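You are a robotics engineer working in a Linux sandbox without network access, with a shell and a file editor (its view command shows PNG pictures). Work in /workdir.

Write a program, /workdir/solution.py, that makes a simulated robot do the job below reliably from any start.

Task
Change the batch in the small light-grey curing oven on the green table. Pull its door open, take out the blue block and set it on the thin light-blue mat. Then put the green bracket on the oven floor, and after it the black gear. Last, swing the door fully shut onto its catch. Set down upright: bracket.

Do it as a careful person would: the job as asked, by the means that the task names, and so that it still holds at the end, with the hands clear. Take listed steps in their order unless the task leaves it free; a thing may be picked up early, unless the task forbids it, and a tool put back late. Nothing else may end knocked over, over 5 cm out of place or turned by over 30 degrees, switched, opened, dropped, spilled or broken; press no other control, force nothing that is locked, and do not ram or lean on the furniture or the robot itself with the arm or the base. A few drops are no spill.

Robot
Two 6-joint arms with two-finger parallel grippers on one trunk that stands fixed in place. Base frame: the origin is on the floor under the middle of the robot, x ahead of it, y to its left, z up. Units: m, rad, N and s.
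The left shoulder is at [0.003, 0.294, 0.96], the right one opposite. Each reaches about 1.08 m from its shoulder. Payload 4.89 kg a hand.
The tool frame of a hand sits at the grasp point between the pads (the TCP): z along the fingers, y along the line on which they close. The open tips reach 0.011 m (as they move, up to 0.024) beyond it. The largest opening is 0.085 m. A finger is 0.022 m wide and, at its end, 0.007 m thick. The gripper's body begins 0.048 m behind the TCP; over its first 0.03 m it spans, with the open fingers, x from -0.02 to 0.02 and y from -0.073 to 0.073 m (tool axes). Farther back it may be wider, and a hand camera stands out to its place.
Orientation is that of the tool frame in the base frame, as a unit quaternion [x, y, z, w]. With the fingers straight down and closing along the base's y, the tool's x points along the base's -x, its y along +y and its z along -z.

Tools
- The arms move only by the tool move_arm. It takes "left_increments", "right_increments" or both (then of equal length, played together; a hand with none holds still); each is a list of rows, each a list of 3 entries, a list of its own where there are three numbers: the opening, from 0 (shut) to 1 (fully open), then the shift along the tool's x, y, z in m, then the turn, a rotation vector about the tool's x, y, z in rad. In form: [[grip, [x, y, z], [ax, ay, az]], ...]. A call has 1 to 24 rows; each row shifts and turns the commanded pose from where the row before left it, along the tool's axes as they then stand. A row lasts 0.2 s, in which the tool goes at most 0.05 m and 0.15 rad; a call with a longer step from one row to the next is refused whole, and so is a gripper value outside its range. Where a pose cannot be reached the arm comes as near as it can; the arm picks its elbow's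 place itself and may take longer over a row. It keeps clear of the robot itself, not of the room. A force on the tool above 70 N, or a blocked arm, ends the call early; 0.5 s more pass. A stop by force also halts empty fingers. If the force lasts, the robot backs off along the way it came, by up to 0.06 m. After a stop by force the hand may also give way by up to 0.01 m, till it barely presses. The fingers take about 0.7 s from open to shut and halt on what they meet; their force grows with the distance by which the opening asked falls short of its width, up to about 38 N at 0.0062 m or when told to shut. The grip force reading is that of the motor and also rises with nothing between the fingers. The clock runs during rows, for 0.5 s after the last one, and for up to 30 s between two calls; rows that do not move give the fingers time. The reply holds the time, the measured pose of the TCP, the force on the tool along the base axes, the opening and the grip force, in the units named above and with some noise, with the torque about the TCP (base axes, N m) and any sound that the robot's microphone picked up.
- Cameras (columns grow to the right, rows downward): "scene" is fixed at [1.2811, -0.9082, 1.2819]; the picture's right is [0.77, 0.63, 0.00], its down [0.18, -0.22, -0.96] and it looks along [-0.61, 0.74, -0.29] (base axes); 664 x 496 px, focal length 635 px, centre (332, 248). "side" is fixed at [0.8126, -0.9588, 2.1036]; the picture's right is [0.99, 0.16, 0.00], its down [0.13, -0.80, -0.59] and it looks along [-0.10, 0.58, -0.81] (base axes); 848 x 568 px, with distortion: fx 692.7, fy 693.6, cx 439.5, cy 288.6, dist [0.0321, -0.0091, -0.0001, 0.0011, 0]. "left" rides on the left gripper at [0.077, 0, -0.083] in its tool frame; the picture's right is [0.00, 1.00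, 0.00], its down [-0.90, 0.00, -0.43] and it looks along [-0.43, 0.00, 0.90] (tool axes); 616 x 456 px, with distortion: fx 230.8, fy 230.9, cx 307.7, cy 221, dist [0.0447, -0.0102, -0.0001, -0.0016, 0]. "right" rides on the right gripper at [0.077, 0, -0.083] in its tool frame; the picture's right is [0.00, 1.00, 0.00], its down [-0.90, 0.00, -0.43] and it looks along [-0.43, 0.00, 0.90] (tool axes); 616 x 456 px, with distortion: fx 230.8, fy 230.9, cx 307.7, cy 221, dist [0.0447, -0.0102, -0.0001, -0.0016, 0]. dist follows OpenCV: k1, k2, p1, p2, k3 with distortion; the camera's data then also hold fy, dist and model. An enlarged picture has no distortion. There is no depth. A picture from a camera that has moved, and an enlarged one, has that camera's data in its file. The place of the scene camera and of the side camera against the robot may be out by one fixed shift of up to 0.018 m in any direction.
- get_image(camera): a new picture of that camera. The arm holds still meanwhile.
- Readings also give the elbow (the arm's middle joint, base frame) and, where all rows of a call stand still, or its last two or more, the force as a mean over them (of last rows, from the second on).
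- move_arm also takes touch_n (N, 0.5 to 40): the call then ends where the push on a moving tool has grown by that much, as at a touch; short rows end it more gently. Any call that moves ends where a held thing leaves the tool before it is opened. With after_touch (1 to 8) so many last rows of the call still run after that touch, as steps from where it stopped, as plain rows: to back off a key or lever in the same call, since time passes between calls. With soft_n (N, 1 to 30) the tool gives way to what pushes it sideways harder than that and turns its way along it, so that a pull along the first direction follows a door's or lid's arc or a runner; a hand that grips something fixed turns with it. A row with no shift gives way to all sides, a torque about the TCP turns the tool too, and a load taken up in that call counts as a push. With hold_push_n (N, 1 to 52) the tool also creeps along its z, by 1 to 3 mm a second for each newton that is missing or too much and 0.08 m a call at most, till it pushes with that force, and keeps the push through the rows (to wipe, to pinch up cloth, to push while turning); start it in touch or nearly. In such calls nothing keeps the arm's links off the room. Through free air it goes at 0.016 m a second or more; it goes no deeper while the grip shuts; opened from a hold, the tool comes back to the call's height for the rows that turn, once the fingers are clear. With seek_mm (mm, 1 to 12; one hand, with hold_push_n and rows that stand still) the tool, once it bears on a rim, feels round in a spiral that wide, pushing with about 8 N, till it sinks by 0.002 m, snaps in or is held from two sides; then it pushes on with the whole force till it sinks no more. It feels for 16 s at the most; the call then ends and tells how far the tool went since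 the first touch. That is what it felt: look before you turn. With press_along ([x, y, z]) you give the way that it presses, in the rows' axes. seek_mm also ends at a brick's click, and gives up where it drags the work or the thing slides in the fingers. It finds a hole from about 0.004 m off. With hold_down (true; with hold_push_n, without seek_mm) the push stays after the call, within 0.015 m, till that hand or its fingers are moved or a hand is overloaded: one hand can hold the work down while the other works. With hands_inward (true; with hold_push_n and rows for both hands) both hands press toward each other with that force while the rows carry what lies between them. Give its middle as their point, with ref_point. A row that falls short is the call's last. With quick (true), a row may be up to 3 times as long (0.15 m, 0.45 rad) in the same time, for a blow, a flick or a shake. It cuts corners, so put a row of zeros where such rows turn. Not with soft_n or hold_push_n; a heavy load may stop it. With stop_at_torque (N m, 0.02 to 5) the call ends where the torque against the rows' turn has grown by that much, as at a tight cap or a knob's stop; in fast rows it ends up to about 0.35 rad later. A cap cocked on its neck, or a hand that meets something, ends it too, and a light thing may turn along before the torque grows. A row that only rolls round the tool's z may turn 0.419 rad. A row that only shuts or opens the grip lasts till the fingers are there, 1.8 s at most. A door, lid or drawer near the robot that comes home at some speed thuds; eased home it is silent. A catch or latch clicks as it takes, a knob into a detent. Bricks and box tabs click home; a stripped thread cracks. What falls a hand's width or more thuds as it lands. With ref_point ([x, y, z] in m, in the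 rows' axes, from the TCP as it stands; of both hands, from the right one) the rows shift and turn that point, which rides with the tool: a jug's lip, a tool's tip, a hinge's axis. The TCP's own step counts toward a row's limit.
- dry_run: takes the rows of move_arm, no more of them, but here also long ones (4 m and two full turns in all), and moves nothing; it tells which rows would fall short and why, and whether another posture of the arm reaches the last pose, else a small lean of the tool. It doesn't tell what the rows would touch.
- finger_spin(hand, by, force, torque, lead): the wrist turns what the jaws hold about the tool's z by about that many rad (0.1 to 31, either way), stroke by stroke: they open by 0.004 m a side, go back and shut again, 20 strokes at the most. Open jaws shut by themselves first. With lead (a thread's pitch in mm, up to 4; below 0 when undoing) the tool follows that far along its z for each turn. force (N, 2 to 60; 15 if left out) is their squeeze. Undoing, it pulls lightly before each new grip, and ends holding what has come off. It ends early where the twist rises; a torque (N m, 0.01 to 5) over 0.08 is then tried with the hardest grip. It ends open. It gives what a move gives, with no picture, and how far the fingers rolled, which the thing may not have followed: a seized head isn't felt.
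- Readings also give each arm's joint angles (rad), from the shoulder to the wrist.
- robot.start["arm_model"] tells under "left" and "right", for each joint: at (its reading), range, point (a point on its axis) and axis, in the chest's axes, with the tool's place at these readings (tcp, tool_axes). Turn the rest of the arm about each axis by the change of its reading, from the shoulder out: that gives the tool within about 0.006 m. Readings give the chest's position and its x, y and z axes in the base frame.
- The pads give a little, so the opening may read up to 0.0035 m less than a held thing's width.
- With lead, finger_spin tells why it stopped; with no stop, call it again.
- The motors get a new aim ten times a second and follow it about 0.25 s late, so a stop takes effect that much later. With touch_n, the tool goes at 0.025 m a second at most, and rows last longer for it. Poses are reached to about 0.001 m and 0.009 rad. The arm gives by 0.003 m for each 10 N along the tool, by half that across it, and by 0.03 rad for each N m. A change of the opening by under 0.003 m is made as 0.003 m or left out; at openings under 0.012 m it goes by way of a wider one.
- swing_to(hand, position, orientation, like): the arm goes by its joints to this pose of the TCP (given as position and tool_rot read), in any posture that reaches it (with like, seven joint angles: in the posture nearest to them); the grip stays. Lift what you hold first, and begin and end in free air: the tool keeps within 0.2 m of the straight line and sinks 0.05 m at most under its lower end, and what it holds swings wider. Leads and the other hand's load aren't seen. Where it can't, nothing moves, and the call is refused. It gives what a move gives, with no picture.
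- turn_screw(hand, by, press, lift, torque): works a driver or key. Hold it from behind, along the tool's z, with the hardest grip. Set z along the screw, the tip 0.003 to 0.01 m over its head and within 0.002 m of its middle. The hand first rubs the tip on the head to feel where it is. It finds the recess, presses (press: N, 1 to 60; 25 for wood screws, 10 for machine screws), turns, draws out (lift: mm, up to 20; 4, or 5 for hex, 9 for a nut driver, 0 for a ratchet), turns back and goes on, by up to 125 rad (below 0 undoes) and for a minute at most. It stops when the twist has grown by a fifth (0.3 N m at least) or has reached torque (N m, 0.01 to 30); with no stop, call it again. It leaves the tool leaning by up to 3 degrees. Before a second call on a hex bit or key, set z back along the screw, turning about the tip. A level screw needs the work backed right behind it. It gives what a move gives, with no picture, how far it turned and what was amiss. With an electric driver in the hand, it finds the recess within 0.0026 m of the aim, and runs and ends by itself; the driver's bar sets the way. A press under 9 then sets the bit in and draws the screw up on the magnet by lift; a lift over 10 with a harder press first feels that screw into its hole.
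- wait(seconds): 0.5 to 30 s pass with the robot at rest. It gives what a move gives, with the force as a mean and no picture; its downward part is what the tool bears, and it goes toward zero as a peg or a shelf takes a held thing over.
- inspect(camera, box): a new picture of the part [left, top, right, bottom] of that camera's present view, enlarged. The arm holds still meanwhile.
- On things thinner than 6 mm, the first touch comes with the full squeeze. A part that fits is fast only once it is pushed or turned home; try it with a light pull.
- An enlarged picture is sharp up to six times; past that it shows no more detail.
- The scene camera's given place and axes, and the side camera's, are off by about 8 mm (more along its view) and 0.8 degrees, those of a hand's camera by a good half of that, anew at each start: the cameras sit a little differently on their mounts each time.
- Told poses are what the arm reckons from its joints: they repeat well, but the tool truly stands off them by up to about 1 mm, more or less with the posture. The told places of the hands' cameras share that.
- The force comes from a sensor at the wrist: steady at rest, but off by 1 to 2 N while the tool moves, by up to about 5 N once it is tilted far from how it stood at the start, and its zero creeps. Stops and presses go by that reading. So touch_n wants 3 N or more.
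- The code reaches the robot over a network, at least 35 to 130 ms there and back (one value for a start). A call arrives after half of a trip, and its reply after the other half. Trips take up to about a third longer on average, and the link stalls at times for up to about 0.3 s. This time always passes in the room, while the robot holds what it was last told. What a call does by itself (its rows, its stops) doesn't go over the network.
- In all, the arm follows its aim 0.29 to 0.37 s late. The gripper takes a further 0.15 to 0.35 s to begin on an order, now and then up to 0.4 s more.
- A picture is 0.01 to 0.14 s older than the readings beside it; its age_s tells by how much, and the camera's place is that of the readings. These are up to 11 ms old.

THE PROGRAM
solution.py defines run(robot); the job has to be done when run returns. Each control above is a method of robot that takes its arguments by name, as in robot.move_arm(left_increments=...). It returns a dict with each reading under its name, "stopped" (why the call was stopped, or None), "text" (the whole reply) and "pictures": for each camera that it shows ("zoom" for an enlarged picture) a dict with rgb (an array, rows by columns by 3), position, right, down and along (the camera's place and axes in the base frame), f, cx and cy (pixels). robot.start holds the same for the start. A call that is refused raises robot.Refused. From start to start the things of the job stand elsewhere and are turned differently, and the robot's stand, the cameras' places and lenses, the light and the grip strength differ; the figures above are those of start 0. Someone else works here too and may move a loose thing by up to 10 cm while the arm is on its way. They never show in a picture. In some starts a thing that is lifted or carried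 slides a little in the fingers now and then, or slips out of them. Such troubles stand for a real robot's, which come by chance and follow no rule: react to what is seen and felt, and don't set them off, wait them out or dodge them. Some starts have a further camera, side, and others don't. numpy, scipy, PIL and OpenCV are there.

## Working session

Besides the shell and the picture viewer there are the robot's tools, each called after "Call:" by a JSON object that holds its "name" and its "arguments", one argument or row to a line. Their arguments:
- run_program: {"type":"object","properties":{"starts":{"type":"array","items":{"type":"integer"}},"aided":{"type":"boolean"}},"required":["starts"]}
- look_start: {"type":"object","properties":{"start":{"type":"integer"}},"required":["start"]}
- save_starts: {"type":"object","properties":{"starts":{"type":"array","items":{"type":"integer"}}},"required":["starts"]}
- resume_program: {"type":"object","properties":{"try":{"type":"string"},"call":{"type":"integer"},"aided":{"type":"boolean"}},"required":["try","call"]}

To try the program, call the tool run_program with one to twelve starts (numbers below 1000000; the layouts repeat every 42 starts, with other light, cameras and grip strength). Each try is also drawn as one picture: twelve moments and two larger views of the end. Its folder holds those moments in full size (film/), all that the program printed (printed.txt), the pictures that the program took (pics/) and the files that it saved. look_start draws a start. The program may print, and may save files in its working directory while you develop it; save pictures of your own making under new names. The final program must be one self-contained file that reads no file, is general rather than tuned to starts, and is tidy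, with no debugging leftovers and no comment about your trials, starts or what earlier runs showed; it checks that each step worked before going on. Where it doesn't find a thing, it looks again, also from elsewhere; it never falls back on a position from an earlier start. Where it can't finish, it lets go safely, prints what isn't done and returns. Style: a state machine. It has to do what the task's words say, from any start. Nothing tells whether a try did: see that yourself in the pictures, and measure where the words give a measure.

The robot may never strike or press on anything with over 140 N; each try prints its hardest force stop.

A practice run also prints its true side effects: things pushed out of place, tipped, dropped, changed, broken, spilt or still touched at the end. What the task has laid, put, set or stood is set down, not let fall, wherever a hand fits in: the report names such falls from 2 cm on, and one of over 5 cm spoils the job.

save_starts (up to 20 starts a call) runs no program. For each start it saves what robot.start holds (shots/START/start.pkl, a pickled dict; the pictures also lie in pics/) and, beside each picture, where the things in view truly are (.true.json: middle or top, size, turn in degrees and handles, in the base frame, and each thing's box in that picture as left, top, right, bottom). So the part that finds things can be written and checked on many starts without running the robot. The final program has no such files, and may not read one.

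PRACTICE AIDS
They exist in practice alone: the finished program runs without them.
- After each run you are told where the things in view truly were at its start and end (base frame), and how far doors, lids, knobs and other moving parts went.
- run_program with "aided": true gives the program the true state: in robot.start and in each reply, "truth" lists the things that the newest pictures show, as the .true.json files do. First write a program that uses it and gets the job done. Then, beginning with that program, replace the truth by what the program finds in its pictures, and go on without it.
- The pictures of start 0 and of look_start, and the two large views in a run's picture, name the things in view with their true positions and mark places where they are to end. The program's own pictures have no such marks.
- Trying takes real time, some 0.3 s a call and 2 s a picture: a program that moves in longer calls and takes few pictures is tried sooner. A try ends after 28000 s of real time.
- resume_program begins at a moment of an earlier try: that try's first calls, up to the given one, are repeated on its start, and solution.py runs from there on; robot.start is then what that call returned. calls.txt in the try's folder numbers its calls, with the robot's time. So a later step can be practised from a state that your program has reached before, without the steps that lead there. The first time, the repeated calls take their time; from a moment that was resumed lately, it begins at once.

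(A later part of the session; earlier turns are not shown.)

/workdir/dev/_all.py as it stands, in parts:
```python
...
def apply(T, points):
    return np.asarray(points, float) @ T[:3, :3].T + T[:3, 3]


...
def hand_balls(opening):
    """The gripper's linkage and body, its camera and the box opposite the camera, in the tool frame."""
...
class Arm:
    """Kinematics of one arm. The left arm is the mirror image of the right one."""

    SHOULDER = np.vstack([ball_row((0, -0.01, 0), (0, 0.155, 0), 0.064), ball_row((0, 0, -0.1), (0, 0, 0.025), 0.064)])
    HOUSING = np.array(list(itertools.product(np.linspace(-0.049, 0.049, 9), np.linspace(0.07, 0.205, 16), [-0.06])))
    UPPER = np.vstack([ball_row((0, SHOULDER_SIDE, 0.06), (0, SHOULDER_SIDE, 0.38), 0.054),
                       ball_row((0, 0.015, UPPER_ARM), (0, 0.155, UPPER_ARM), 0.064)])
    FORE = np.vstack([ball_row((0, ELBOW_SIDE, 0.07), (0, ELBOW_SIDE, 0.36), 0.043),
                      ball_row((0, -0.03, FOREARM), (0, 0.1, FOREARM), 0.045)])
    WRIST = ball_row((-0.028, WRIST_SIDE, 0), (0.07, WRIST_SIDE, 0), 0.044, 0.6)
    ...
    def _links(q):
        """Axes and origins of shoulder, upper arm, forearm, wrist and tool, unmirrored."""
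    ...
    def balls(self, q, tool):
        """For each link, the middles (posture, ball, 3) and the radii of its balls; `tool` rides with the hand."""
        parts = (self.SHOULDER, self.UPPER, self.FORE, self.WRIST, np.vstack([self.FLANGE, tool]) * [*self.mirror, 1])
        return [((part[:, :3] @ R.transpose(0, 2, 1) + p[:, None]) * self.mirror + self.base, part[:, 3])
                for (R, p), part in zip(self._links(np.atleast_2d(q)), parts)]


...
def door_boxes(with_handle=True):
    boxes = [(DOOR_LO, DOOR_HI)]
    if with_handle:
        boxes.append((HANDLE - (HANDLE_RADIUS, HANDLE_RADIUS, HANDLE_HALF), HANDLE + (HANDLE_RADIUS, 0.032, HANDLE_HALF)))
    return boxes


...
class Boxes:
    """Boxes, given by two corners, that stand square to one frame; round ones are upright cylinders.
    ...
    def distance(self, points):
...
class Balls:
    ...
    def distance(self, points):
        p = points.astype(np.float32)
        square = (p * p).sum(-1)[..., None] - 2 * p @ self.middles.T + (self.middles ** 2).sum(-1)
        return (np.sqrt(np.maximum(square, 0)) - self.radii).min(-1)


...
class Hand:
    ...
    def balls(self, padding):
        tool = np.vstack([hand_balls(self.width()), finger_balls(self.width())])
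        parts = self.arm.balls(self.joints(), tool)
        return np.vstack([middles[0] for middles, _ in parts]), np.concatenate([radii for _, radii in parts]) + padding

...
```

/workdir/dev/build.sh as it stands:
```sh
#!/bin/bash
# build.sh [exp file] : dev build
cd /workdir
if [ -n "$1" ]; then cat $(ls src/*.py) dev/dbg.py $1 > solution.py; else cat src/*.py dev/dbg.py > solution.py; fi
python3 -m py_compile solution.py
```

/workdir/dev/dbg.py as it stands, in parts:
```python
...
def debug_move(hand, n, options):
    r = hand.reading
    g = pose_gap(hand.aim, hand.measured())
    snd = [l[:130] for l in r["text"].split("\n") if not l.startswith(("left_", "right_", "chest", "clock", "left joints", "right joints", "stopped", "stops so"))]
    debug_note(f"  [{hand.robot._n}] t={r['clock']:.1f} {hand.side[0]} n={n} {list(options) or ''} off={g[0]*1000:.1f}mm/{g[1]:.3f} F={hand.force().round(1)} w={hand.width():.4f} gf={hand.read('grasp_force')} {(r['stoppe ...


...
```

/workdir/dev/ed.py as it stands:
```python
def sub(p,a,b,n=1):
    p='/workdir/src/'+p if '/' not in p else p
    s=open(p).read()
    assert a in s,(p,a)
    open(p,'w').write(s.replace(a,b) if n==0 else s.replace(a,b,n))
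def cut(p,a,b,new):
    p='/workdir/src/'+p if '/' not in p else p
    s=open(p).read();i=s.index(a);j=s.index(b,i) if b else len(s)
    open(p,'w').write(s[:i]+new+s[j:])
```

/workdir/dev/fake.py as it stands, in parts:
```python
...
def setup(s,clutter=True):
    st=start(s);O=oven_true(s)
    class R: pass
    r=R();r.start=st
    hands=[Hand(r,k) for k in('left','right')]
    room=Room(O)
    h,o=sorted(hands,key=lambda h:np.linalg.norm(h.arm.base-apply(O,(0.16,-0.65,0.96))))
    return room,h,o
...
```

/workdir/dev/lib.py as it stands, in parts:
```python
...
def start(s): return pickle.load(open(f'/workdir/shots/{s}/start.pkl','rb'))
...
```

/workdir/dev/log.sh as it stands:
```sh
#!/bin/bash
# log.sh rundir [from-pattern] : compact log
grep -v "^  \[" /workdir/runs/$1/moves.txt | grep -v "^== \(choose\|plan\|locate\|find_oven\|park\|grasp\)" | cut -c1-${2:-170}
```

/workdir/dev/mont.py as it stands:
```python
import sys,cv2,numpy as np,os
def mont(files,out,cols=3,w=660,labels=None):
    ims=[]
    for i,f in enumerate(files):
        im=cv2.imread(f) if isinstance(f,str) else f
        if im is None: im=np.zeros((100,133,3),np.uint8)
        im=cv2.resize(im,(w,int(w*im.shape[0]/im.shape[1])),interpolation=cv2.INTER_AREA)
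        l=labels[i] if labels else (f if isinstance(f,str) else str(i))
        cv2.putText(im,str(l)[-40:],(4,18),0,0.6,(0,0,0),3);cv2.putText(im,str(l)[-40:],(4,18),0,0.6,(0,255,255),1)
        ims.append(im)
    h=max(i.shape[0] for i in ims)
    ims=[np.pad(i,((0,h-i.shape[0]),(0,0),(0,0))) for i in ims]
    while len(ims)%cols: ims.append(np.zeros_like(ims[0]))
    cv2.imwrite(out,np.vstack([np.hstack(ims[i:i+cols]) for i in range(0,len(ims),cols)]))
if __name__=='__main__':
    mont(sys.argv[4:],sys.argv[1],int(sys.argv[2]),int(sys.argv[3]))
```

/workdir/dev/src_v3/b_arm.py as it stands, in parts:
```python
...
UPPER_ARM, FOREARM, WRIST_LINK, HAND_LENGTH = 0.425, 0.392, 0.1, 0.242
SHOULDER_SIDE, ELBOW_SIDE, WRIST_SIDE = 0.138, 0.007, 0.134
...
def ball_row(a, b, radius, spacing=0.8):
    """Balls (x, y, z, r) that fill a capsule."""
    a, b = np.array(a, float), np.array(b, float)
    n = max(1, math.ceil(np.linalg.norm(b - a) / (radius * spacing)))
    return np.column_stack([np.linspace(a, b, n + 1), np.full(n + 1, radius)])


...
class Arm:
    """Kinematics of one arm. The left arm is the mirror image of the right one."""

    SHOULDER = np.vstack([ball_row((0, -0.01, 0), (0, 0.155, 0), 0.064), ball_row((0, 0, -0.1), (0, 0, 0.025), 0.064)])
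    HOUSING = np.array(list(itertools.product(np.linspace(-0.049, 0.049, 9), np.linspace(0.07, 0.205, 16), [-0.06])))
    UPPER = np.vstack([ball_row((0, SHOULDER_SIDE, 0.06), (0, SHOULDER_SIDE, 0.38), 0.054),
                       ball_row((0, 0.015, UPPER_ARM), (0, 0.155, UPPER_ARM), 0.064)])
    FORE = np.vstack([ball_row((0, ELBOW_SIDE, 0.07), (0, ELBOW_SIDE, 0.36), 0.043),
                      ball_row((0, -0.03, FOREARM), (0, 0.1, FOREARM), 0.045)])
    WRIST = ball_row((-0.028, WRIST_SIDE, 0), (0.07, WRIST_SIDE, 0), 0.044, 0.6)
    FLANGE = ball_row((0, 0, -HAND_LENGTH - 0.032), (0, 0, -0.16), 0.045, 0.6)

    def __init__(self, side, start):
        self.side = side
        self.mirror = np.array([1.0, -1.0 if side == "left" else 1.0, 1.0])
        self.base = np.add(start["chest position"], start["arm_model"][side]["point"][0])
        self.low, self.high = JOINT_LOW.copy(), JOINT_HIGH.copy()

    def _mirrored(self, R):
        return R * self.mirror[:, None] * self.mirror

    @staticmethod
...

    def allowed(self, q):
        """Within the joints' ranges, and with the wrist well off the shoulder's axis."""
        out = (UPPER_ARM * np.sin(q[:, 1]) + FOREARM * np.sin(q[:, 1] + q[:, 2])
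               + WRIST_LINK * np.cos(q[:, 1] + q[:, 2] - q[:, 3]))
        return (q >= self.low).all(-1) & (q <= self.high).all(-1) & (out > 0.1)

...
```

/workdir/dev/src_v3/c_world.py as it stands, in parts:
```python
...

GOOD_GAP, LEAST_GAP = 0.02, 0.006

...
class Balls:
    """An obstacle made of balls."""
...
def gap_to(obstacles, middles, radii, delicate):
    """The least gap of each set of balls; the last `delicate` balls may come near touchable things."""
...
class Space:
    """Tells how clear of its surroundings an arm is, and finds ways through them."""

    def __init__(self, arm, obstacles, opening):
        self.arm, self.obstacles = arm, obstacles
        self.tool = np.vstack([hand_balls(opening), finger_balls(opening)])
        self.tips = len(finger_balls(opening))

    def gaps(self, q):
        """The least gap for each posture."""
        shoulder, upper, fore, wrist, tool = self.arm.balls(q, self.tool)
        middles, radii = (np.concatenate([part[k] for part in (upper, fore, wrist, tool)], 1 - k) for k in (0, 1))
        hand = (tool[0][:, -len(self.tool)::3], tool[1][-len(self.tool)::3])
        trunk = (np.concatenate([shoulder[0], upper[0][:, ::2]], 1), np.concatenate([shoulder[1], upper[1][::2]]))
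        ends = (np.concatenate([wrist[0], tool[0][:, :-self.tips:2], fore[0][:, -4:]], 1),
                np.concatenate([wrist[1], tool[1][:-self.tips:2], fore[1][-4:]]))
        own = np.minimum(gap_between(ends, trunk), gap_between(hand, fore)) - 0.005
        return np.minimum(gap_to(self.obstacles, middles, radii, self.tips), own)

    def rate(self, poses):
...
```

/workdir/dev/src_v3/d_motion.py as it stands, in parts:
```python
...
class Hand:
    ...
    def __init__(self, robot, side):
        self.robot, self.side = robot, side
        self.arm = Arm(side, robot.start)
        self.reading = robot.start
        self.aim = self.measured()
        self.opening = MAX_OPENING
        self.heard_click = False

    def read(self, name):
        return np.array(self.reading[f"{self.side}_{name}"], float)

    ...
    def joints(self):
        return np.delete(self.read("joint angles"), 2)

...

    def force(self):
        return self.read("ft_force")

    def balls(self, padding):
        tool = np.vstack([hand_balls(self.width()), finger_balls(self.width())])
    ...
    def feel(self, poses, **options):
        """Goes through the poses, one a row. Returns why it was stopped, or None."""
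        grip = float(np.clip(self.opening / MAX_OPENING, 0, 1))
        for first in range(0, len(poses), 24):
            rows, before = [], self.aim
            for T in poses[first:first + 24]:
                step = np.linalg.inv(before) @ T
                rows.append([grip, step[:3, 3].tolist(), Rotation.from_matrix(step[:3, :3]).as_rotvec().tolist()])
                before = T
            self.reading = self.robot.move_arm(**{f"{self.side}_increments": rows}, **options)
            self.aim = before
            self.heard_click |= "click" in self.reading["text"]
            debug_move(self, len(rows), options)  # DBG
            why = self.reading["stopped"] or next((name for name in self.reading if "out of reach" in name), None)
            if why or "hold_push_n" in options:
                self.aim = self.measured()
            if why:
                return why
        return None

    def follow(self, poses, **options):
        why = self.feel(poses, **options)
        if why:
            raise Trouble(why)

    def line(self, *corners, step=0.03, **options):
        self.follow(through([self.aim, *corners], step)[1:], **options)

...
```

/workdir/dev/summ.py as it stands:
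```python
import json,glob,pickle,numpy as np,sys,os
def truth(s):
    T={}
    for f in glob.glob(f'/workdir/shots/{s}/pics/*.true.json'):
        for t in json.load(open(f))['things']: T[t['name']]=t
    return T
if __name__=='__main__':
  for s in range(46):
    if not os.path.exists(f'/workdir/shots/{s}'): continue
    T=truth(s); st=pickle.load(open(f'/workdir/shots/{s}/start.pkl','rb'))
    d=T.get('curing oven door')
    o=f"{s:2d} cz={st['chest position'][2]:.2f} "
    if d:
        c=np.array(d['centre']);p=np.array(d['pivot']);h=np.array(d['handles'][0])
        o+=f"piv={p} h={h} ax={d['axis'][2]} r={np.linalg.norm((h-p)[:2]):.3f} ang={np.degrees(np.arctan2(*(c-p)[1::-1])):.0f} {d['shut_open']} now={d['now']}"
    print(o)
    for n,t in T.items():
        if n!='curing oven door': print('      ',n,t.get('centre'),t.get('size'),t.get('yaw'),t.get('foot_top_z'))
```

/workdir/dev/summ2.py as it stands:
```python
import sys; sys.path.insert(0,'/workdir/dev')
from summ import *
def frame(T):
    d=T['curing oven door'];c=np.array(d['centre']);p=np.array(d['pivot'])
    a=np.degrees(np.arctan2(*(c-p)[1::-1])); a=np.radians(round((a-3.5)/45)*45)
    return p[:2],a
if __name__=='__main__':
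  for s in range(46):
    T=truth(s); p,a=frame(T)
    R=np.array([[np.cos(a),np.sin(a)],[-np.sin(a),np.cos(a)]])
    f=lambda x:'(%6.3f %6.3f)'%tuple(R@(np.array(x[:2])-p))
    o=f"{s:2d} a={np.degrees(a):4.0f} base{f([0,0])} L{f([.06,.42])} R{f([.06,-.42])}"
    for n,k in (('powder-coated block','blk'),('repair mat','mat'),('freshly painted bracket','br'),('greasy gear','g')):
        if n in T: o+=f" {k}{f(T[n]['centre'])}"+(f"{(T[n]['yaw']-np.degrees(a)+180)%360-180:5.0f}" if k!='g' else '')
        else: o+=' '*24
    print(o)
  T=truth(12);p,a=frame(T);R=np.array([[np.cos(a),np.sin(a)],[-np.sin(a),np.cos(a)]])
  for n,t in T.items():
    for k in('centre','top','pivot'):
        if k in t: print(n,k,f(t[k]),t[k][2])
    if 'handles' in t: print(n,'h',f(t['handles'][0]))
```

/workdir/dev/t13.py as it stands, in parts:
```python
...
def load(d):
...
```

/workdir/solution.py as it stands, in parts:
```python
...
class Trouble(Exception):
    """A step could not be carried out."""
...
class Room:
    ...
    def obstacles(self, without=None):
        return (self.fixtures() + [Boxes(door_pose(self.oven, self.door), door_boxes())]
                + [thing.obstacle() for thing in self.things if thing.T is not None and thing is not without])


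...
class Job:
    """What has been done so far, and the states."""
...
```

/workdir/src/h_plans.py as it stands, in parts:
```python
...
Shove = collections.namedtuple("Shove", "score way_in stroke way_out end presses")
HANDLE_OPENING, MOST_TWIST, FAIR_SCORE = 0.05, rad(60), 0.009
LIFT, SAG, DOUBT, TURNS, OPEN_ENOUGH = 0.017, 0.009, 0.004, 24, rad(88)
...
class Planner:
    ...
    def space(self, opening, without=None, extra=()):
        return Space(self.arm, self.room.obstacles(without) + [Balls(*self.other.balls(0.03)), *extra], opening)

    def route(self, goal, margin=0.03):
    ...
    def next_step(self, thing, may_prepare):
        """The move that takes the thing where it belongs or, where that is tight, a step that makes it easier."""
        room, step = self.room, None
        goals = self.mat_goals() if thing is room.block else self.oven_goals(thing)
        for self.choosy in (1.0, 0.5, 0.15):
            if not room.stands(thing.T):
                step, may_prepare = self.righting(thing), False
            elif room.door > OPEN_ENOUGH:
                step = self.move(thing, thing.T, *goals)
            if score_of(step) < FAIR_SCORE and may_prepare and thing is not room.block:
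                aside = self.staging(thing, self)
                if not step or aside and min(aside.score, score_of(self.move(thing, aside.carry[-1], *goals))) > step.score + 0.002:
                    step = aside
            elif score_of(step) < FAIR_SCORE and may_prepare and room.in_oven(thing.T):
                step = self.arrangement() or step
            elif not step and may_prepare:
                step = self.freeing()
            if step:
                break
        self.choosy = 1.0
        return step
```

Call:
{"name": "run_program", "arguments": {
  "starts": [4],
  "aided": true
}}

```text
start 4: the program ran to its end; ended at 578 s after 484 calls; force stops 0; side effects: none; picture: runs/035_start4/film.png
truly, at the start (base frame, m): curing oven door middle [0.644, 0.034, 1.049], turned to 0.0 degrees (shut 0.0, open 105.0); powder-coated block middle [0.76, 0.247, 0.952], turned -87.0 degrees; repair mat middle [0.589, -0.158, 0.901], turned -117.0 degrees; freshly painted bracket middle [0.73, -0.462, 0.93], turned 143.0 degrees; floor of the curing oven top [0.757, 0.134, 0.94], turned -45.0 degrees; greasy gear middle [0.838, -0.449, 0.92], turned -104.0 degrees; strap buckle middle [0.644, -0.202, 0.909], turned -109.0 degrees; curing oven dial middle [0.785, -0.106, 1.03], turned to -0.0 degrees (shut 0.0, open 270.0)
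truly, at the end (base frame, m): curing oven door middle [0.644, 0.034, 1.049], turned to 0.0 degrees (shut 0.0, open 105.0); powder-coated block middle [0.76, 0.247, 0.952], turned -87.0 degrees; repair mat middle [0.589, -0.158, 0.901], turned -117.0 degrees; freshly painted bracket middle [0.73, -0.462, 0.93], turned 143.0 degrees; floor of the curing oven top [0.757, 0.134, 0.94], turned -45.0 degrees; greasy gear middle [0.838, -0.449, 0.92], turned -104.0 degrees
truly, parts that move: curing oven door turns from 0 (shut) to 105 (open) degrees: 0 at the start, 0 to 0 on the way, 0 at the end; curing oven dial turns from 0 (shut) to 270 (open) degrees: -0 at the start, -0 to -0 on the way, -0 at the end; glue gun switch turns from 0 (shut) to 50 (open) degrees: -0 at the start, -0 to -0 on the way, -0 at the end; glue gun trigger slides from 0 (shut) to 3 (open) mm: -0 at the start, -0 to -0 on the way, -0 at the end; glue stick slides from 0 (shut) to 45 (open) mm: 0 at the start, 0 to 0 on the way, 0 at the end; assembly table left top drawer slides from 0 (shut) to 383 (open) mm: 0 at the start, 0 to 0 on the way, 0 at the end; assembly table left second drawer slides from 0 (shut) to 383 (open) mm: 0 at the start, 0 to 0 on the way, 0 at the end; assembly table left third drawer slides from 0 (shut) to 383 (open) mm: 0 at the start, 0 to 0 on the way, 0 at the end
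candidates Counter({(1, 'door'): 19, (2, 'table'): 17, (2, 'door'): 17, (1, 'table'): 12, (0, 'door'): 8})
```

```bash
cd /workdir; grep PROBE runs/035_start4/moves.txt | sed 's/leant on something, up to//; s/the right//' | cut -c7-150
```

```text
0 door ([-0.513, -0.051, 0.857], 0.0682) gaps [0.0217, 0.0152, -0.0481]  forearm  47 N
0 door ([-0.336, -0.027, 0.941], 0.0708) gaps [0.025, 0.0039, -0.0337]  forearm  5 N
1 table ([-0.989, 0.0, 0.147], 0.0645) gaps [0.0195, -0.0072, 0.116]  forearm  26 N
1 door ([-0.472, 0.284, -0.834], 0.1073) gaps [0.0338, 0.0119, 0.0419]  forearm  37 N
1 table ([-0.929, 0.0, -0.371], 0.0643) gaps [0.0193, -0.0057, 0.0886]  forearm  10 N
1 door ([-0.797, 0.305, 0.522], 0.1108) gaps [0.0353, 0.0036, 0.1005]  forearm  37 N
1 door ([-0.932, 0.363, 0.017], 0.1119) gaps [0.0306, -0.0068, 0.0973]  forearm  5 N
1 door ([-0.735, 0.342, -0.585], 0.107) gaps [0.0278, -0.0034, 0.0657]  forearm  55 N
1 table ([-0.877, 0.0, 0.481], 0.0659) gaps [0.0209, -0.0027, 0.0931]  forearm  6 N
1 door ([-0.908, 0.336, 0.249], 0.1076) gaps [0.029, -0.0069, 0.1042]  forearm  60 N
1 door ([-0.904, 0.169, 0.393], 0.0991) gaps [0.0372, 0.0072, 0.1202]  forearm  71 N
1 door ([-0.984, 0.177, 0.001], 0.0832) gaps [0.0204, -0.0121, 0.1014]  forearm  60 N
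1 door ([-0.835, 0.217, -0.506], 0.0934) gaps [0.0267, -0.003, 0.0717]  forearm  9 N
1 table ([-0.999, 0.0, -0.032], 0.0634) gaps [0.0184, -0.0085, 0.1158]  forearm  12 N
1 table ([-0.951, 0.0, 0.308], 0.0624) gaps [0.0174, -0.0083, 0.107]  forearm  8 N
1 door ([-0.67, 0.244, -0.701], 0.0925) gaps [0.0231, -0.0029, 0.05]  forearm  52 N
2 table ([0.442, -0.716, -0.54], 0.0559) gaps [0.0551, 0.0252, -0.0063]  wrist  15 N
2 door ([-0.039, 0.66, -0.75], 0.0643) gaps [0.0224, 0.0153, -0.0047]  wrist  17 N
2 table ([0.952, 0.2, -0.232], 0.0443) gaps [0.0945, 0.0289, -0.0081]  wrist  15 N
2 door ([-0.211, -0.14, -0.967], 0.0676) gaps [0.0088, -0.0035, -0.0084]  forearm  44 N
2 door ([-0.208, -0.748, -0.63], 0.0615) gaps [0.0057, -0.0091, -0.0036]  wrist  24 N
2 table ([0.694, -0.084, -0.715], 0.0579) gaps [0.0823, 0.0347, -0.01]  wrist  7 N
2 door ([0.913, -0.388, -0.126], 0.0424) gaps [0.0936, 0.0258, -0.0066]  wrist  8 N
2 door ([0.446, 0.33, -0.832], 0.0622) gaps [0.0713, 0.0316, -0.0094]  wrist  58 N
2 door ([0.075, -0.936, -0.344], 0.0508) gaps [0.0211, 0.009, -0.0052]  wrist  43 N
2 door ([0.039, 0.258, -0.965], 0.063) gaps [0.0335, 0.0201, -0.0129]  wrist  39 N
2 table ([0.303, -0.456, -0.837], 0.062) gaps [0.0473, 0.0271, -0.0098]  wrist  32 N
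2 door ([0.514, -0.841, -0.166], 0.0456) gaps [0.0586, 0.017, -0.0048]  wrist  13 N
2 table ([0.92, -0.139, -0.367], 0.0497) gaps [0.0966, 0.0332, -0.0071]  wrist  5 N
2 door ([-0.281, -0.517, -0.808], 0.0629) gaps [-0.003, -0.0171, -0.008]  wrist  43 N
```

```bash
cd /workdir/dev; cat > t51.py <<'E'
from lib import *
out=pickle.load(open('/workdir/runs/035_start4/probe.pkl','rb'))
room,h,o=setup(4);arm=h.arm;inv=np.linalg.inv(room.oven)
for k,name,note,lows,fr,j in out:
    P=arm.balls(j,hand_balls(0));hd=Boxes(room.oven,door_boxes()[1:])
    F=apply(inv,arm._links(j[None])[3][1][0]*arm.mirror+arm.base)
    if 'forearm' in note: print(name,'fore',fr[0],'wrist',fr[1],'handle gap',[round(float((hd.distance(m[0])-r).min()),3) for m,r in P[2:4]],'at',F.round(3),note.split()[-2])
E
python3 t51.py
```

```text
Traceback (most recent call last):
  File "/workdir/dev/t51.py", line 3, in <module>
    room,h,o=setup(4);arm=h.arm;inv=np.linalg.inv(room.oven)
             ^^^^^
NameError: name 'setup' is not defined
```

```bash
cd /workdir/dev; sed -i 's/^from lib import/from fake import/' t51.py; python3 t51.py
```

```text
door fore ([-0.513, -0.051, 0.857], 0.0682) wrist ([0.225, -0.051, -0.973], 0.0682) handle gap [0.153, 0.317] at [ 0.024 -0.064  1.032] 47
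door fore ([-0.336, -0.027, 0.941], 0.0708) wrist ([0.377, -0.027, 0.926], 0.0708) handle gap [0.139, 0.301] at [ 0.04  -0.066  1.139] 5
table fore ([0.508, 0.0, 0.861], 0.0645) wrist ([-0.989, 0.0, 0.147], 0.0645) handle gap [0.211, 0.205] at [ 0.274 -0.334  0.967] 26
door fore ([-0.362, 0.284, 0.888], 0.1073) wrist ([-0.472, 0.284, -0.834], 0.1073) handle gap [0.021, 0.089] at [ 0.242 -0.103  1.126] 37
table fore ([0.621, 0.0, 0.783], 0.0643) wrist ([-0.929, 0.0, -0.371], 0.0643) handle gap [0.145, 0.105] at [ 0.347 -0.282  0.967] 10
door fore ([-0.384, 0.305, 0.871], 0.1108) wrist ([-0.797, 0.305, 0.522], 0.1108) handle gap [0.019, 0.072] at [ 0.256 -0.106  1.112] 37
door fore ([-0.508, 0.363, 0.781], 0.1119) wrist ([-0.932, 0.363, 0.017], 0.1119) handle gap [0.002, 0.023] at [ 0.298 -0.107  1.009] 5
door fore ([-0.329, 0.342, 0.88], 0.107) wrist ([-0.735, 0.342, -0.585], 0.107) handle gap [0.008, 0.04] at [ 0.284 -0.102  1.128] 55
table fore ([0.586, 0.0, 0.81], 0.0659) wrist ([-0.877, 0.0, 0.481], 0.0659) handle gap [0.158, 0.142] at [ 0.296 -0.283  0.969] 6
door fore ([-0.392, 0.336, 0.857], 0.1076) wrist ([-0.908, 0.336, 0.249], 0.1076) handle gap [0.008, 0.044] at [ 0.279 -0.103  1.094] 60
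door fore ([-0.52, 0.169, 0.838], 0.0991) wrist ([-0.904, 0.169, 0.393], 0.0991) handle gap [0.038, 0.169] at [ 0.165 -0.094  1.048] 71
door fore ([-0.55, 0.177, 0.816], 0.0832) wrist ([-0.984, 0.177, 0.001], 0.0832) handle gap [0.02, 0.159] at [ 0.174 -0.079  1.007] 60
door fore ([-0.342, 0.217, 0.914], 0.0934) wrist ([-0.835, 0.217, -0.506], 0.0934) handle gap [0.022, 0.134] at [ 0.198 -0.089  1.138] 9
table fore ([0.596, 0.0, 0.803], 0.0634) wrist ([-0.999, 0.0, -0.032], 0.0634) handle gap [0.181, 0.156] at [ 0.375 -0.323  0.966] 12
table fore ([0.814, 0.0, 0.581], 0.0624) wrist ([-0.951, 0.0, 0.308], 0.0624) handle gap [0.12, 0.086] at [ 0.474 -0.195  0.965] 8
door fore ([-0.368, 0.244, 0.897], 0.0925) wrist ([-0.67, 0.244, -0.701], 0.0925) handle gap [0.013, 0.114] at [ 0.217 -0.088  1.118] 52
door fore ([-0.349, 0.217, 0.912], 0.0755) wrist ([-0.211, 0.217, 0.953], 0.0755) handle gap [-0.001, 0.134] at [ 0.202 -0.071  1.117] 44
```

```bash
cd /workdir/dev; cp -r ../src src_v4; (V=1 python3 mc.py all 0 > o1.txt &) ; sleep 5; python3 - <<'E'
from ed import *
sub('b_arm.py','''    FORE = np.vstack([ball_row((0, ELBOW_SIDE, 0.07), (0, ELBOW_SIDE, 0.36), 0.043),
                      ball_row((0, -0.03, FOREARM), (0, 0.1, FOREARM), 0.045)])
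    WRIST = ball_row((-0.028, WRIST_SIDE, 0), (0.07, WRIST_SIDE, 0), 0.044, 0.6)
    FLANGE = ball_row((0, 0, -HAND_LENGTH - 0.032), (0, 0, -0.16), 0.045, 0.6)
''','''    FORE = np.vstack([ball_row((0, ELBOW_SIDE, 0.07), (0, ELBOW_SIDE, 0.36), 0.043),
                      *(ball_row((x, -0.057, FOREARM + 0.039), (x, 0.03, FOREARM + 0.039), 0.018, 1.0) for x in (-0.029, 0.029)),
                      [(x, -0.057, FOREARM - 0.03, 0.018) for x in (-0.027, 0.027)],
                      ball_row((0, -0.03, FOREARM), (0, 0.1, FOREARM), 0.045)])
    WRIST = ball_row((-0.023, WRIST_SIDE, 0), (0.07, WRIST_SIDE, 0), 0.043, 0.6)
    FLANGE = ball_row((0, 0, -HAND_LENGTH - 0.026), (0, 0, -0.16), 0.045, 0.6)
''')
E
V=1 timeout 560 python3 mc.py all 0 > o2.txt; sleep 3; cat > cmp.py <<'E'
import re,sys
def rd(f):
    d={}
    for l in open(f):
        if l.startswith('n '): print(l.strip());continue
        d[l.split()[0]]=([int(x) for x in re.findall(r'=> (-?\d+)mm',l)],len(re.findall(r' [DT]\d+\(',l)),l.count('stage'),l.count('stuck'))
    return d
a,b=rd(sys.argv[1]),rd(sys.argv[2])
for k in a:
    if k in b and (a[k][1:]!=b[k][1:] or len(a[k][0])!=len(b[k][0]) or max(abs(x-y) for x,y in zip(a[k][0],b[k][0]))>2): print(k,a[k],b[k])
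E
python3 cmp.py o1.txt o2.txt
```

```text
n 126 median 0.0171 fails 0 cpu 379
n 126 median 0.0175 fails 0 cpu 464
3l ([20, 12, 17], 3, 0, 0) ([19, 8, 17], 3, 0, 0)
14l ([19, 13, 16], 5, 0, 0) ([18, 8, 17], 6, 0, 0)
16l ([19, 17, 18], 1, 0, 0) ([19, 15, 17], 3, 0, 0)
19r ([12, 17, 17], 0, 0, 0) ([19, 17, 18], 1, 0, 0)
26l ([19, 17, 18], 6, 0, 0) ([19, 16, 17], 5, 0, 0)
28l ([17, 15, 17], 2, 1, 0) ([19, 14, 17], 3, 1, 0)
35l ([19, 7, 19], 5, 0, 0) ([18, 7, 19], 5, 1, 0)
36l ([19, 15, 19], 3, 0, 0) ([19, 7, 19], 3, 0, 0)
38l ([19, 15, 17], 5, 0, 0) ([19, 9, 17], 5, 0, 0)
```

```bash
cd /workdir/dev; cp o2.txt o1.txt; cp ../src/b_arm.py /tmp/b_arm_fore.py; python3 - <<'E'
from ed import *
sub('b_arm.py','''                       ball_row((0, 0.015, UPPER_ARM), (0, 0.155, UPPER_ARM), 0.064)])
''','''                       *(ball_row((x, 0.095, UPPER_ARM + z), (x, 0.19, UPPER_ARM + z), 0.024, 1.4) for x in (-0.04, 0.04) for z in (-0.04, 0.048)),
                       ball_row((0, 0.015, UPPER_ARM), (0, 0.155, UPPER_ARM), 0.064)])
''')
E
(V=1 python3 mc.py all 0 $(seq 0 20) > /tmp/a.txt & sleep 4; V=1 python3 mc.py all 0 $(seq 21 41) > /tmp/b.txt; wait); cat /tmp/a.txt /tmp/b.txt > o2.txt; python3 cmp.py o1.txt o2.txt
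```

```text
n 126 median 0.0175 fails 0 cpu 464
n 63 median 0.0176 fails 0 cpu 240
n 63 median 0.0171 fails 0 cpu 247
30r ([19, 17, 18], 3, 0, 0) ([14, 17, 18], 2, 0, 0)
```

```bash
cd /workdir; grep -h "out of reach" runs/*/moves.txt | cut -c1-330 | head -3; grep -h "^TROUBLE" runs/0[12]*/moves.txt | sed -E 's/[0-9]+/N/g; s/left hand|right hand/H/' | cut -c1-110 | sort | uniq -c | sort -rn | head -20; grep -c "hardest press" runs/029*/moves.txt runs/027*/moves.txt runs/020*/moves.txt | grep -v ":0"
```

```text
  [13] t=20.7 r n=14  off=1.0mm/0.453 F=[ 0.  -0.1 -0.1] w=0.0000 gf=21.9  ['right hand out of reach, approached as far as the arm can: row 11 (row 11: joint 6 at its end (1 is at the shoulder); short by 0.0']
     15 TROUBLE there is no way to move the block
     12 TROUBLE stopped in row N (H): the force on the tool changed by as much as was asked; the commanded pose now li
      8 TROUBLE the block isn't to be seen
      8 TROUBLE stopped in row N (H): the held thing left the tool; the commanded pose is now the measured one
      5 TROUBLE the arm can't follow the door's handle
      4 TROUBLE there is no way to move the bracket
      4 TROUBLE the fingers didn't get hold of the block
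      2 TROUBLE the fingertips didn't meet the block
```

```bash
cd /workdir/dev; python3 - <<'E'
from ed import *
sub('b_arm.py','''    def allowed(self, q):''','''    def wrists(self, q):
        """Where the forearm ends in each posture."""
        return self._links(np.atleast_2d(q))[3][1] * self.mirror + self.base

    def allowed(self, q):''')
sub('c_world.py','''    """Tells how clear of its surroundings an arm is, and finds ways through them."""

    def __init__(self, arm, obstacles, opening):
        self.arm, self.obstacles = arm, obstacles
''','''    """Tells how clear of its surroundings an arm is, and finds ways through them.

    The wrist also keeps off the `snags`: the places where it was when the arm ran into something.
    """

    def __init__(self, arm, obstacles, opening, snags=()):
        self.arm, self.obstacles, self.snags = arm, obstacles, snags
''')
sub('c_world.py','''        return np.minimum(gap_to(self.obstacles, middles, radii, self.tips), own)
''','''        for snag in self.snags:
            own = np.minimum(own, np.linalg.norm(self.arm.wrists(q) - snag, axis=1) - SNAG_RADIUS)
        return np.minimum(gap_to(self.obstacles, middles, radii, self.tips), own)
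''')
sub('c_world.py','GOOD_GAP, LEAST_GAP = 0.02, 0.006','GOOD_GAP, LEAST_GAP, SNAG_RADIUS = 0.02, 0.006, 0.012')
sub('d_motion.py','''        self.heard_click = False

''','''        self.heard_click = False
        self.snags = []

''')
sub('d_motion.py','''    def force(self):
        return self.read("ft_force")

''','')
sub('d_motion.py','''            why = self.reading["stopped"] or next((name for name in self.reading if "out of reach" in name), None)
''','''            remarks = [line for line in self.reading["text"].splitlines() if "out of reach" in line or "leant on" in line]
            why = self.reading["stopped"] or "; ".join(remarks)
''')
sub('d_motion.py','''        if why:
            raise Trouble(why)

    def line(''','''        if why:
            if "left the tool" not in why:
                self.snags.append(self.arm.wrists(self.joints())[0])
            raise Trouble(why)

    def line(''')
sub('h_plans.py','''        return Space(self.arm, self.room.obstacles(without) + [Balls(*self.other.balls(0.03)), *extra], opening)
''','''        obstacles = self.room.obstacles(without) + [Balls(*self.other.balls(0.03)), *extra]
        return Space(self.arm, obstacles, opening, self.hand.snags if self.choosy > CHOOSINESS[-1] else ())
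''')
sub('h_plans.py','for self.choosy in (1.0, 0.5, 0.15):','for self.choosy in CHOOSINESS:')
sub('h_plans.py','''HANDLE_OPENING, MOST_TWIST''','''CHOOSINESS = 1.0, 0.5, 0.15
HANDLE_OPENING, MOST_TWIST''')
sub('/workdir/dev/dbg.py','hand.force().round(1)',"hand.read('ft_force').round(1)")
E
grep -h "out of reach\|leant" ../runs/029*/moves.txt ../runs/032*/moves.txt | wc -l
cd /workdir; dev/build.sh && python3 - <<'E'
s=open('/workdir/solution.py').read()
import re
s=re.sub(r'rolls = \(0, 180\) if self.choosy == 1 else .*','rolls = (50, 130, 230, 310)',s)
# the old, too small forearm, to provoke the bump
s=s.replace("*(ball_row((x, -0.057, FOREARM + 0.039), (x, 0.03, FOREARM + 0.039), 0.018, 1.0) for x in (-0.029, 0.029)),","")
s+='''

def _stop(self):
    print("stop after the block")
Job.set_down = _stop
'''
open('/workdir/solution.py','w').write(s)
E
```

```text
0
```

Call:
{"name": "run_program", "arguments": {
  "starts": [244],
  "aided": true
}}

```text
start 244: the program ran to its end; ended at 231 s after 130 calls; force stops 0; side effects: coated plate is still touched; picture: runs/036_start244/film.png
truly, at the start (base frame, m): curing oven door middle [0.679, -0.432, 1.049], turned to 0.0 degrees (shut 0.0, open 105.0); powder-coated block middle [0.836, -0.472, 0.952], turned 116.0 degrees; repair mat middle [0.49, -0.388, 0.901], turned 90.0 degrees; freshly painted bracket middle [0.424, -0.568, 0.93], turned 156.0 degrees; greasy gear middle [0.402, -0.845, 0.92], turned 120.0 degrees; strap buckle middle [0.422, -0.373, 0.909], turned 98.0 degrees
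truly, at the end (base frame, m): curing oven door middle [0.522, -0.259, 1.049], turned to 102.3 degrees (shut 0.0, open 105.0); powder-coated block middle [0.511, -0.389, 0.933], turned 150.0 degrees; repair mat middle [0.49, -0.388, 0.901], turned 90.0 degrees; freshly painted bracket middle [0.424, -0.568, 0.93], turned 156.0 degrees; floor of the curing oven top [0.83, -0.44, 0.94], turned -90.0 degrees; greasy gear middle [0.402, -0.845, 0.92], turned 120.0 degrees; strap buckle middle [0.422, -0.373, 0.909], turned 98.0 degrees; assembly table left top drawer middle [0.56, -0.58, 0.786], slid to 0.0 (shut 0.0, open 0.383); curing oven dial middle [0.68, -0.63, 1.03], turned to -0.0 degrees (shut 0.0, open 270.0); assembly table left second drawer middle [0.56, -0.58, 0.686], slid to 0.0 (shut 0.0, open 0.383); wooden box corner middle [0.62, -0.773, 0.935], turned -90.0 degrees; assembly table left third drawer middle [0.551, -0.58, 0.562], slid to 0.0 (shut 0.0, open 0.383)
truly, parts that move: curing oven door turns from 0 (shut) to 105 (open) degrees: 0 at the start, 0 to 102.3 on the way, 102.3 at the end; curing oven dial turns from 0 (shut) to 270 (open) degrees: -0 at the start, -0 to -0 on the way, -0 at the end; glue gun switch turns from 0 (shut) to 50 (open) degrees: -0 at the start, -0 to -0 on the way, -0 at the end; glue gun trigger slides from 0 (shut) to 3 (open) mm: -0 at the start, -0 to -0 on the way, -0 at the end; glue stick slides from 0 (shut) to 45 (open) mm: 0 at the start, 0 to 0 on the way, 0 at the end; heat gun switch turns from 0 (shut) to 50 (open) degrees: -0 at the start, -0 to -0 on the way, -0 at the end; assembly table left top drawer slides from 0 (shut) to 383 (open) mm: 0 at the start, 0 to 0 on the way, 0 at the end; assembly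 table left second drawer slides from 0 (shut) to 383 (open) mm: 0 at the start, 0 to 0 on the way, 0 at the end
stop after the block
```

```bash
cd /workdir/dev; ./log.sh 036_start244 130 | grep -E "^(found block|shove|plan|TROUBLE)" | head -24
```

```text
found block (0.190,0.174,0.940,-153) q=0.95 err [2.7 6.8 0. ] -1deg h=0.025
found block (0.190,0.173,0.940,-153) q=0.96 err [2.  5.5 0. ] -1deg h=0.025
shove twist 0.016 (0.152,0.209,0.940,-115)
found block (0.217,0.223,0.940,-157) q=0.98 err [0.3 0.3 0. ] 2deg h=0.025
shove drag 0.017 (0.190,0.100,0.940,-157)
found block (0.192,0.104,0.940,-153) q=0.98 err [2.4 0.5 0. ] 0deg h=0.025
shove twist 0.02 (0.155,0.140,0.940,-115)
found block (0.152,0.142,0.940,67) q=0.97 err [-3.3 -3.7  0. ] 2deg h=0.025
plan block 14mm p39 h60 w0.05 z0.949 (0.152,0.142,0.940,67) -> (0.110,-0.155,0.903,60)
```

```bash
cd /workdir; cat > dev/exp_fault.py <<'E'


_run = run


def run(robot):
    rng = np.random.default_rng(int(robot.start["pictures"]["scene"]["rgb"].sum()) % 100000)
    left = [7]

    class Faulty:
        def __getattr__(self, name):
            return getattr(robot, name)

        def move_arm(self, **k):
            key = next(n for n in k if n.endswith("increments"))
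            rows = k[key]
            if len(rows) >= 4 and left[0] and "hold_push_n" not in k and k.get("touch_n") != 4.0 and rng.random() < 0.06:
                left[0] -= 1
                k[key] = rows[:int(rng.integers(2, len(rows)))]
                r = dict(robot.move_arm(**k))
                r["stopped"] = r["stopped"] or "FAKE the arm was blocked"
                return r
            return robot.move_arm(**k)

    _run(Faulty())
E
dev/build.sh dev/exp_fault.py
```

```text
(no output)
```

Call:
{"name": "run_program", "arguments": {
  "starts": [36,7,38],
  "aided": true
}}

```text
start 36: the program ran to its end; ended at 631 s after 329 calls; force stops 0; side effects: none; picture: runs/037_start36/film.png
truly, at the start (base frame, m): curing oven door middle [0.574, 0.882, 1.049], turned to 0.0 degrees (shut 0.0, open 105.0); powder-coated block middle [0.686, 1.036, 0.952], turned -31.0 degrees; repair mat middle [0.468, 0.727, 0.901], turned -157.0 degrees; freshly painted bracket middle [0.71, 0.469, 0.93], turned -179.0 degrees; floor of the curing oven top [0.686, 0.983, 0.94], turned -45.0 degrees; greasy gear middle [0.704, 0.691, 0.92], turned 9.0 degrees; strap buckle middle [0.481, 0.658, 0.909], turned -149.0 degrees; curing oven dial middle [0.714, 0.742, 1.03], turned to -0.0 degrees (shut 0.0, open 270.0)
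truly, at the end (base frame, m): curing oven door middle [0.574, 0.882, 1.049], turned to 0.0 degrees (shut 0.0, open 105.0); powder-coated block middle [0.45, 0.747, 0.915], turned -90.0 degrees; repair mat middle [0.468, 0.727, 0.901], turned -157.0 degrees; freshly painted bracket middle [0.661, 0.995, 0.97], turned 150.0 degrees; floor of the curing oven top [0.686, 0.983, 0.94], turned -45.0 degrees; curing oven dial middle [0.714, 0.742, 1.03], turned to -0.0 degrees (shut 0.0, open 270.0); strap buckle middle [0.481, 0.658, 0.909], turned -149.0 degrees
truly, parts that move: curing oven door turns from 0 (shut) to 105 (open) degrees: 0 at the start, 0 to 102.6 on the way, 0 at the end; curing oven dial turns from 0 (shut) to 270 (open) degrees: -0 at the start, -0 to -0 on the way, -0 at the end; glue gun switch turns from 0 (shut) to 50 (open) degrees: -0 at the start, -0 to -0 on the way, -0 at the end; glue gun trigger slides from 0 (shut) to 3 (open) mm: -0 at the start, -0 to -0 on the way, -0 at the end; glue stick slides from 0 (shut) to 45 (open) mm: 0 at the start, 0 to 0 on the way, 0 at the end; assembly table left top drawer slides from 0 (shut) to 383 (open) mm: 0 at the start, 0 to 0 on the way, 0 at the end; assembly table left second drawer slides from 0 (shut) to 383 (open) mm: 0 at the start, 0 to 0 on the way, 0 at the end; assembly table left third drawer slides from 0 (shut) to 383 (open) mm: 0 at the start, 0 to 0 on the way, 0 at the end
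Trouble: FAKE the arm was blocked
Trouble: FAKE the arm was blocked
Trouble: FAKE the arm was blocked
Trouble: FAKE the arm was blocked
Trouble: FAKE the arm was blocked
Trouble: FAKE the arm was blocked
Trouble: FAKE the arm was blocked
Trouble: stopped in row 5 (left hand): the held thing left the tool; the commanded pose is now the measured one
Done: the block is on the mat, the bracket and the gear are in the oven, and its door is shut.

start 7: the program ran to its end; ended at 723 s after 379 calls; force stops 0; side effects: none; picture: runs/037_start7/film.png
truly, at the start (base frame, m): curing oven door middle [0.388, -0.856, 1.049], turned to 0.0 degrees (shut 0.0, open 105.0); powder-coated block middle [0.483, -1.01, 0.952], turned -160.0 degrees; repair mat middle [0.296, -0.679, 0.901], turned 45.0 degrees; freshly painted bracket middle [0.035, -0.8, 0.93], turned 110.0 degrees; greasy gear middle [0.208, -0.838, 0.92], turned 111.0 degrees; strap buckle middle [0.259, -0.62, 0.909], turned 53.0 degrees
truly, at the end (base frame, m): curing oven door middle [0.388, -0.856, 1.049], turned to 0.0 degrees (shut 0.0, open 105.0); powder-coated block middle [0.315, -0.698, 0.915], turned 121.0 degrees; repair mat middle [0.296, -0.679, 0.901], turned 45.0 degrees; freshly painted bracket middle [0.47, -0.981, 0.97], turned -150.0 degrees; floor of the curing oven top [0.488, -0.969, 0.94], turned -135.0 degrees; greasy gear middle [0.483, -0.888, 0.96], turned 171.0 degrees; curing oven dial middle [0.248, -0.997, 1.03], turned to -0.0 degrees (shut 0.0, open 270.0); strap buckle middle [0.259, -0.62, 0.909], turned 53.0 degrees
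truly, parts that move: curing oven door turns from 0 (shut) to 105 (open) degrees: 0 at the start, 0 to 102.3 on the way, 0 at the end; curing oven dial turns from 0 (shut) to 270 (open) degrees: -0 at the start, -0 to -0 on the way, -0 at the end; glue gun switch turns from 0 (shut) to 50 (open) degrees: -0 at the start, -0 to -0 on the way, -0 at the end; glue gun trigger slides from 0 (shut) to 3 (open) mm: -0 at the start, -0 to -0 on the way, -0 at the end; glue stick slides from 0 (shut) to 45 (open) mm: 0 at the start, 0 to 0 on the way, 0 at the end; assembly table left top drawer slides from 0 (shut) to 383 (open) mm: 0 at the start, 0 to 0 on the way, 0 at the end; assembly table left second drawer slides from 0 (shut) to 383 (open) mm: 0 at the start, 0 to 0 on the way, 0 at the end; assembly table left third drawer slides from 0 (shut) to 383 (open) mm: 0 at the start, 0 to 0 on the way, 0 at the end
Trouble: FAKE the arm was blocked
Trouble: FAKE the arm was blocked
Trouble: FAKE the arm was blocked
Trouble: FAKE the arm was blocked
Trouble: FAKE the arm was blocked
Trouble: FAKE the arm was blocked
Trouble: FAKE the arm was blocked
Done: the block is on the mat, the bracket and the gear are in the oven, and its door is shut.

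start 38: the program ran to its end; ended at 613 s after 332 calls; force stops 0; side effects: none; picture: runs/037_start38/film.png
truly, at the start (base frame, m): curing oven door middle [0.929, 0.318, 1.049], turned to 0.0 degrees (shut 0.0, open 105.0); repair mat middle [0.755, 0.245, 0.901], turned -162.0 degrees; freshly painted bracket middle [0.645, -0.195, 0.93], turned 115.0 degrees; greasy gear middle [0.776, -0.212, 0.92], turned -81.0 degrees; strap buckle middle [0.762, 0.175, 0.909], turned -154.0 degrees
truly, at the end (base frame, m): curing oven door middle [0.929, 0.318, 1.049], turned to 0.0 degrees (shut 0.0, open 105.0); powder-coated block middle [0.757, 0.27, 0.915], turned 15.0 degrees; repair mat middle [0.755, 0.245, 0.901], turned -162.0 degrees; freshly painted bracket middle [1.054, 0.36, 0.97], turned 120.0 degrees; greasy gear middle [0.994, 0.311, 0.96], turned -38.0 degrees; strap buckle middle [0.762, 0.175, 0.909], turned -154.0 degrees; curing oven dial middle [0.93, 0.12, 1.03], turned to -0.0 degrees (shut 0.0, open 270.0)
truly, parts that move: curing oven door turns from 0 (shut) to 105 (open) degrees: 0 at the start, 0 to 102.7 on the way, 0 at the end; curing oven dial turns from 0 (shut) to 270 (open) degrees: -0 at the start, -0 to -0 on the way, -0 at the end; glue gun switch turns from 0 (shut) to 50 (open) degrees: -0 at the start, -0 to -0 on the way, -0 at the end; glue gun trigger slides from 0 (shut) to 3 (open) mm: -0 at the start, -0 to -0 on the way, -0 at the end; assembly table left top drawer slides from 0 (shut) to 383 (open) mm: 0 at the start, 0 to 0 on the way, 0 at the end; glue stick slides from 0 (shut) to 45 (open) mm: 0 at the start, 0 to 0 on the way, 0 at the end; assembly table left second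 drawer slides from 0 (shut) to 383 (open) mm: 0 at the start, 0 to 0 on the way, 0 at the end; assembly table left third drawer slides from 0 (shut) to 383 (open) mm: 0 at the start, 0 to 0 on the way, 0 at the end
Trouble: FAKE the arm was blocked
Trouble: FAKE the arm was blocked
Trouble: FAKE the arm was blocked
Trouble: FAKE the arm was blocked
Done: the block is on the mat, the bracket and the gear are in the oven, and its door is shut.
```

```bash
cd /workdir/runs; for s in 36 7 38; do echo "--- $s"; grep -E "^(==|TROUBLE|plan|shove)" 037_start$s/moves.txt | awk '/^TROUBLE/{print prev " !! " substr($0,9,40); n=3; next} /^==/{prev=$2" "$3; if(n>0){printf "    -> %s\n",$2; n=0}} /^(plan|shove)/{print substr($0,1,48)}' | paste -sd' ' | sed 's/ plan/\nplan/g' | cut -c1-700; done
```

```text
--- 36
survey [2] !! FAKE the arm was blocked     -> draw_back survey [13] !! FAKE the arm was blocked     -> draw_back shove drag 0.016 (0.160,0.070,0.940,-166) shove twist 0.02 (0.180,0.148,0.940,137) shove block !! FAKE the arm was blocked     -> draw_back shove twist 0.02 (0.193,0.156,0.940,-55) shove block !! FAKE the arm was blocked     -> draw_back draw_back block !! FAKE the arm was blocked     -> draw_back shove twist 0.016 (0.194,0.154,0.940,125) shove drag 0.01 (0.130,0.070,0.940,133) shove block !! FAKE the arm was blocked     -> draw_back shove drag 0.01 (0.130,0.070,0.940,133)
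plan block 19mm p45 h135 w0.05 z0.949 (0.131,0.0
plan bracket 19mm p80u h135 w0.006 z0.917 (0.537 approach bracket !! FAKE the arm was blocked     -> draw_back
plan bracket 19mm p80u h135 w0.006 z0.917 (0.537
plan bracket 7mm p33u h105 w0.006 z0.957 (0.460,
plan gear 18mm p39 h135 w0.025 z0.957 (0.375,-0. carry gear !! stopped in row 5 (left hand): the held t     -> put_back
plan gear 19mm p39 h135 w0.025 z0.957 (0.373,-0.
--- 7
plan gear 20mm p60 h0 w0.025 z0.917 (0.262,-0.13 approach gear !! FAKE the arm was blocked     -> draw_back
plan gear 20mm p60 h0 w0.025 z0.917 (0.262,-0.13 open_door gear !! FAKE the arm was blocked     -> leave_handle shove twist 0.02 (0.216,0.220,0.940,125) shove drag 0.008 (0.130,0.100,0.940,-29) shove twist 0.015 (0.152,0.126,0.940,125) shove block !! FAKE the arm was blocked     -> draw_back shove drag 0.02 (0.160,0.100,0.940,148) shove twist 0.02 (0.178,0.124,0.940,125) shove block !! FAKE the arm was blocked     -> draw_back shove twist 0.02 (0.178,0.124,0.940,125) shove twist 0.017 (0.199,0.131,0.940,105) shove block !! FAKE the arm was blocked     -> draw_back draw_back block !! FAKE the arm was blocked     -> draw_back shove twist 0.02 (0.199,0.130,0.940,105) shove drag 0.02 (0.160,0.07
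plan block 15mm p60u h75 w0.05 z0.949 (0.161,0.0 locate block !! FAKE the arm was blocked     -> draw_back
plan bracket 7mm p33u h75 w0.006 z0.997 (0.357,-
plan gear 20mm p45u h105 w0.025 z0.958 (0.341,-0
plan gear 20mm p45u h105 w0.025 z0.958 (0.341,-0
plan gear 20mm p45u h105 w0.025 z0.958 (0.341,-0
--- 38
survey [2] !! FAKE the arm was blocked     -> draw_back open_door [50] !! FAKE the arm was blocked     -> draw_back shove drag 0.012 (0.130,0.100,0.940,-136) shove drag 0.02 (0.130,0.070,0.940,-128) shove twist 0.014 (0.083,0.088,0.940,87) shove drag 0.017 (0.190,0.070,0.940,-85)
plan block 19mm p39 h105 w0.05 z0.949 (0.184,0.0
plan bracket 18mm p60 h105 w0.006 z0.917 (0.661,
plan bracket 16mm p28 h105 w0.006 z0.957 (0.500, carry bracket !! FAKE the arm was blocked     -> put_back
plan bracket 14mm p33 h120 w0.006 z0.957 (0.500, set_down bracket !! FAKE the arm was blocked     -> draw_back
plan gear 17mm p45 h120 w0.025 z0.997 (0.678,-0.
plan gear 17mm p45 h120 w0.025 z0.957 (0.601,-0.
```

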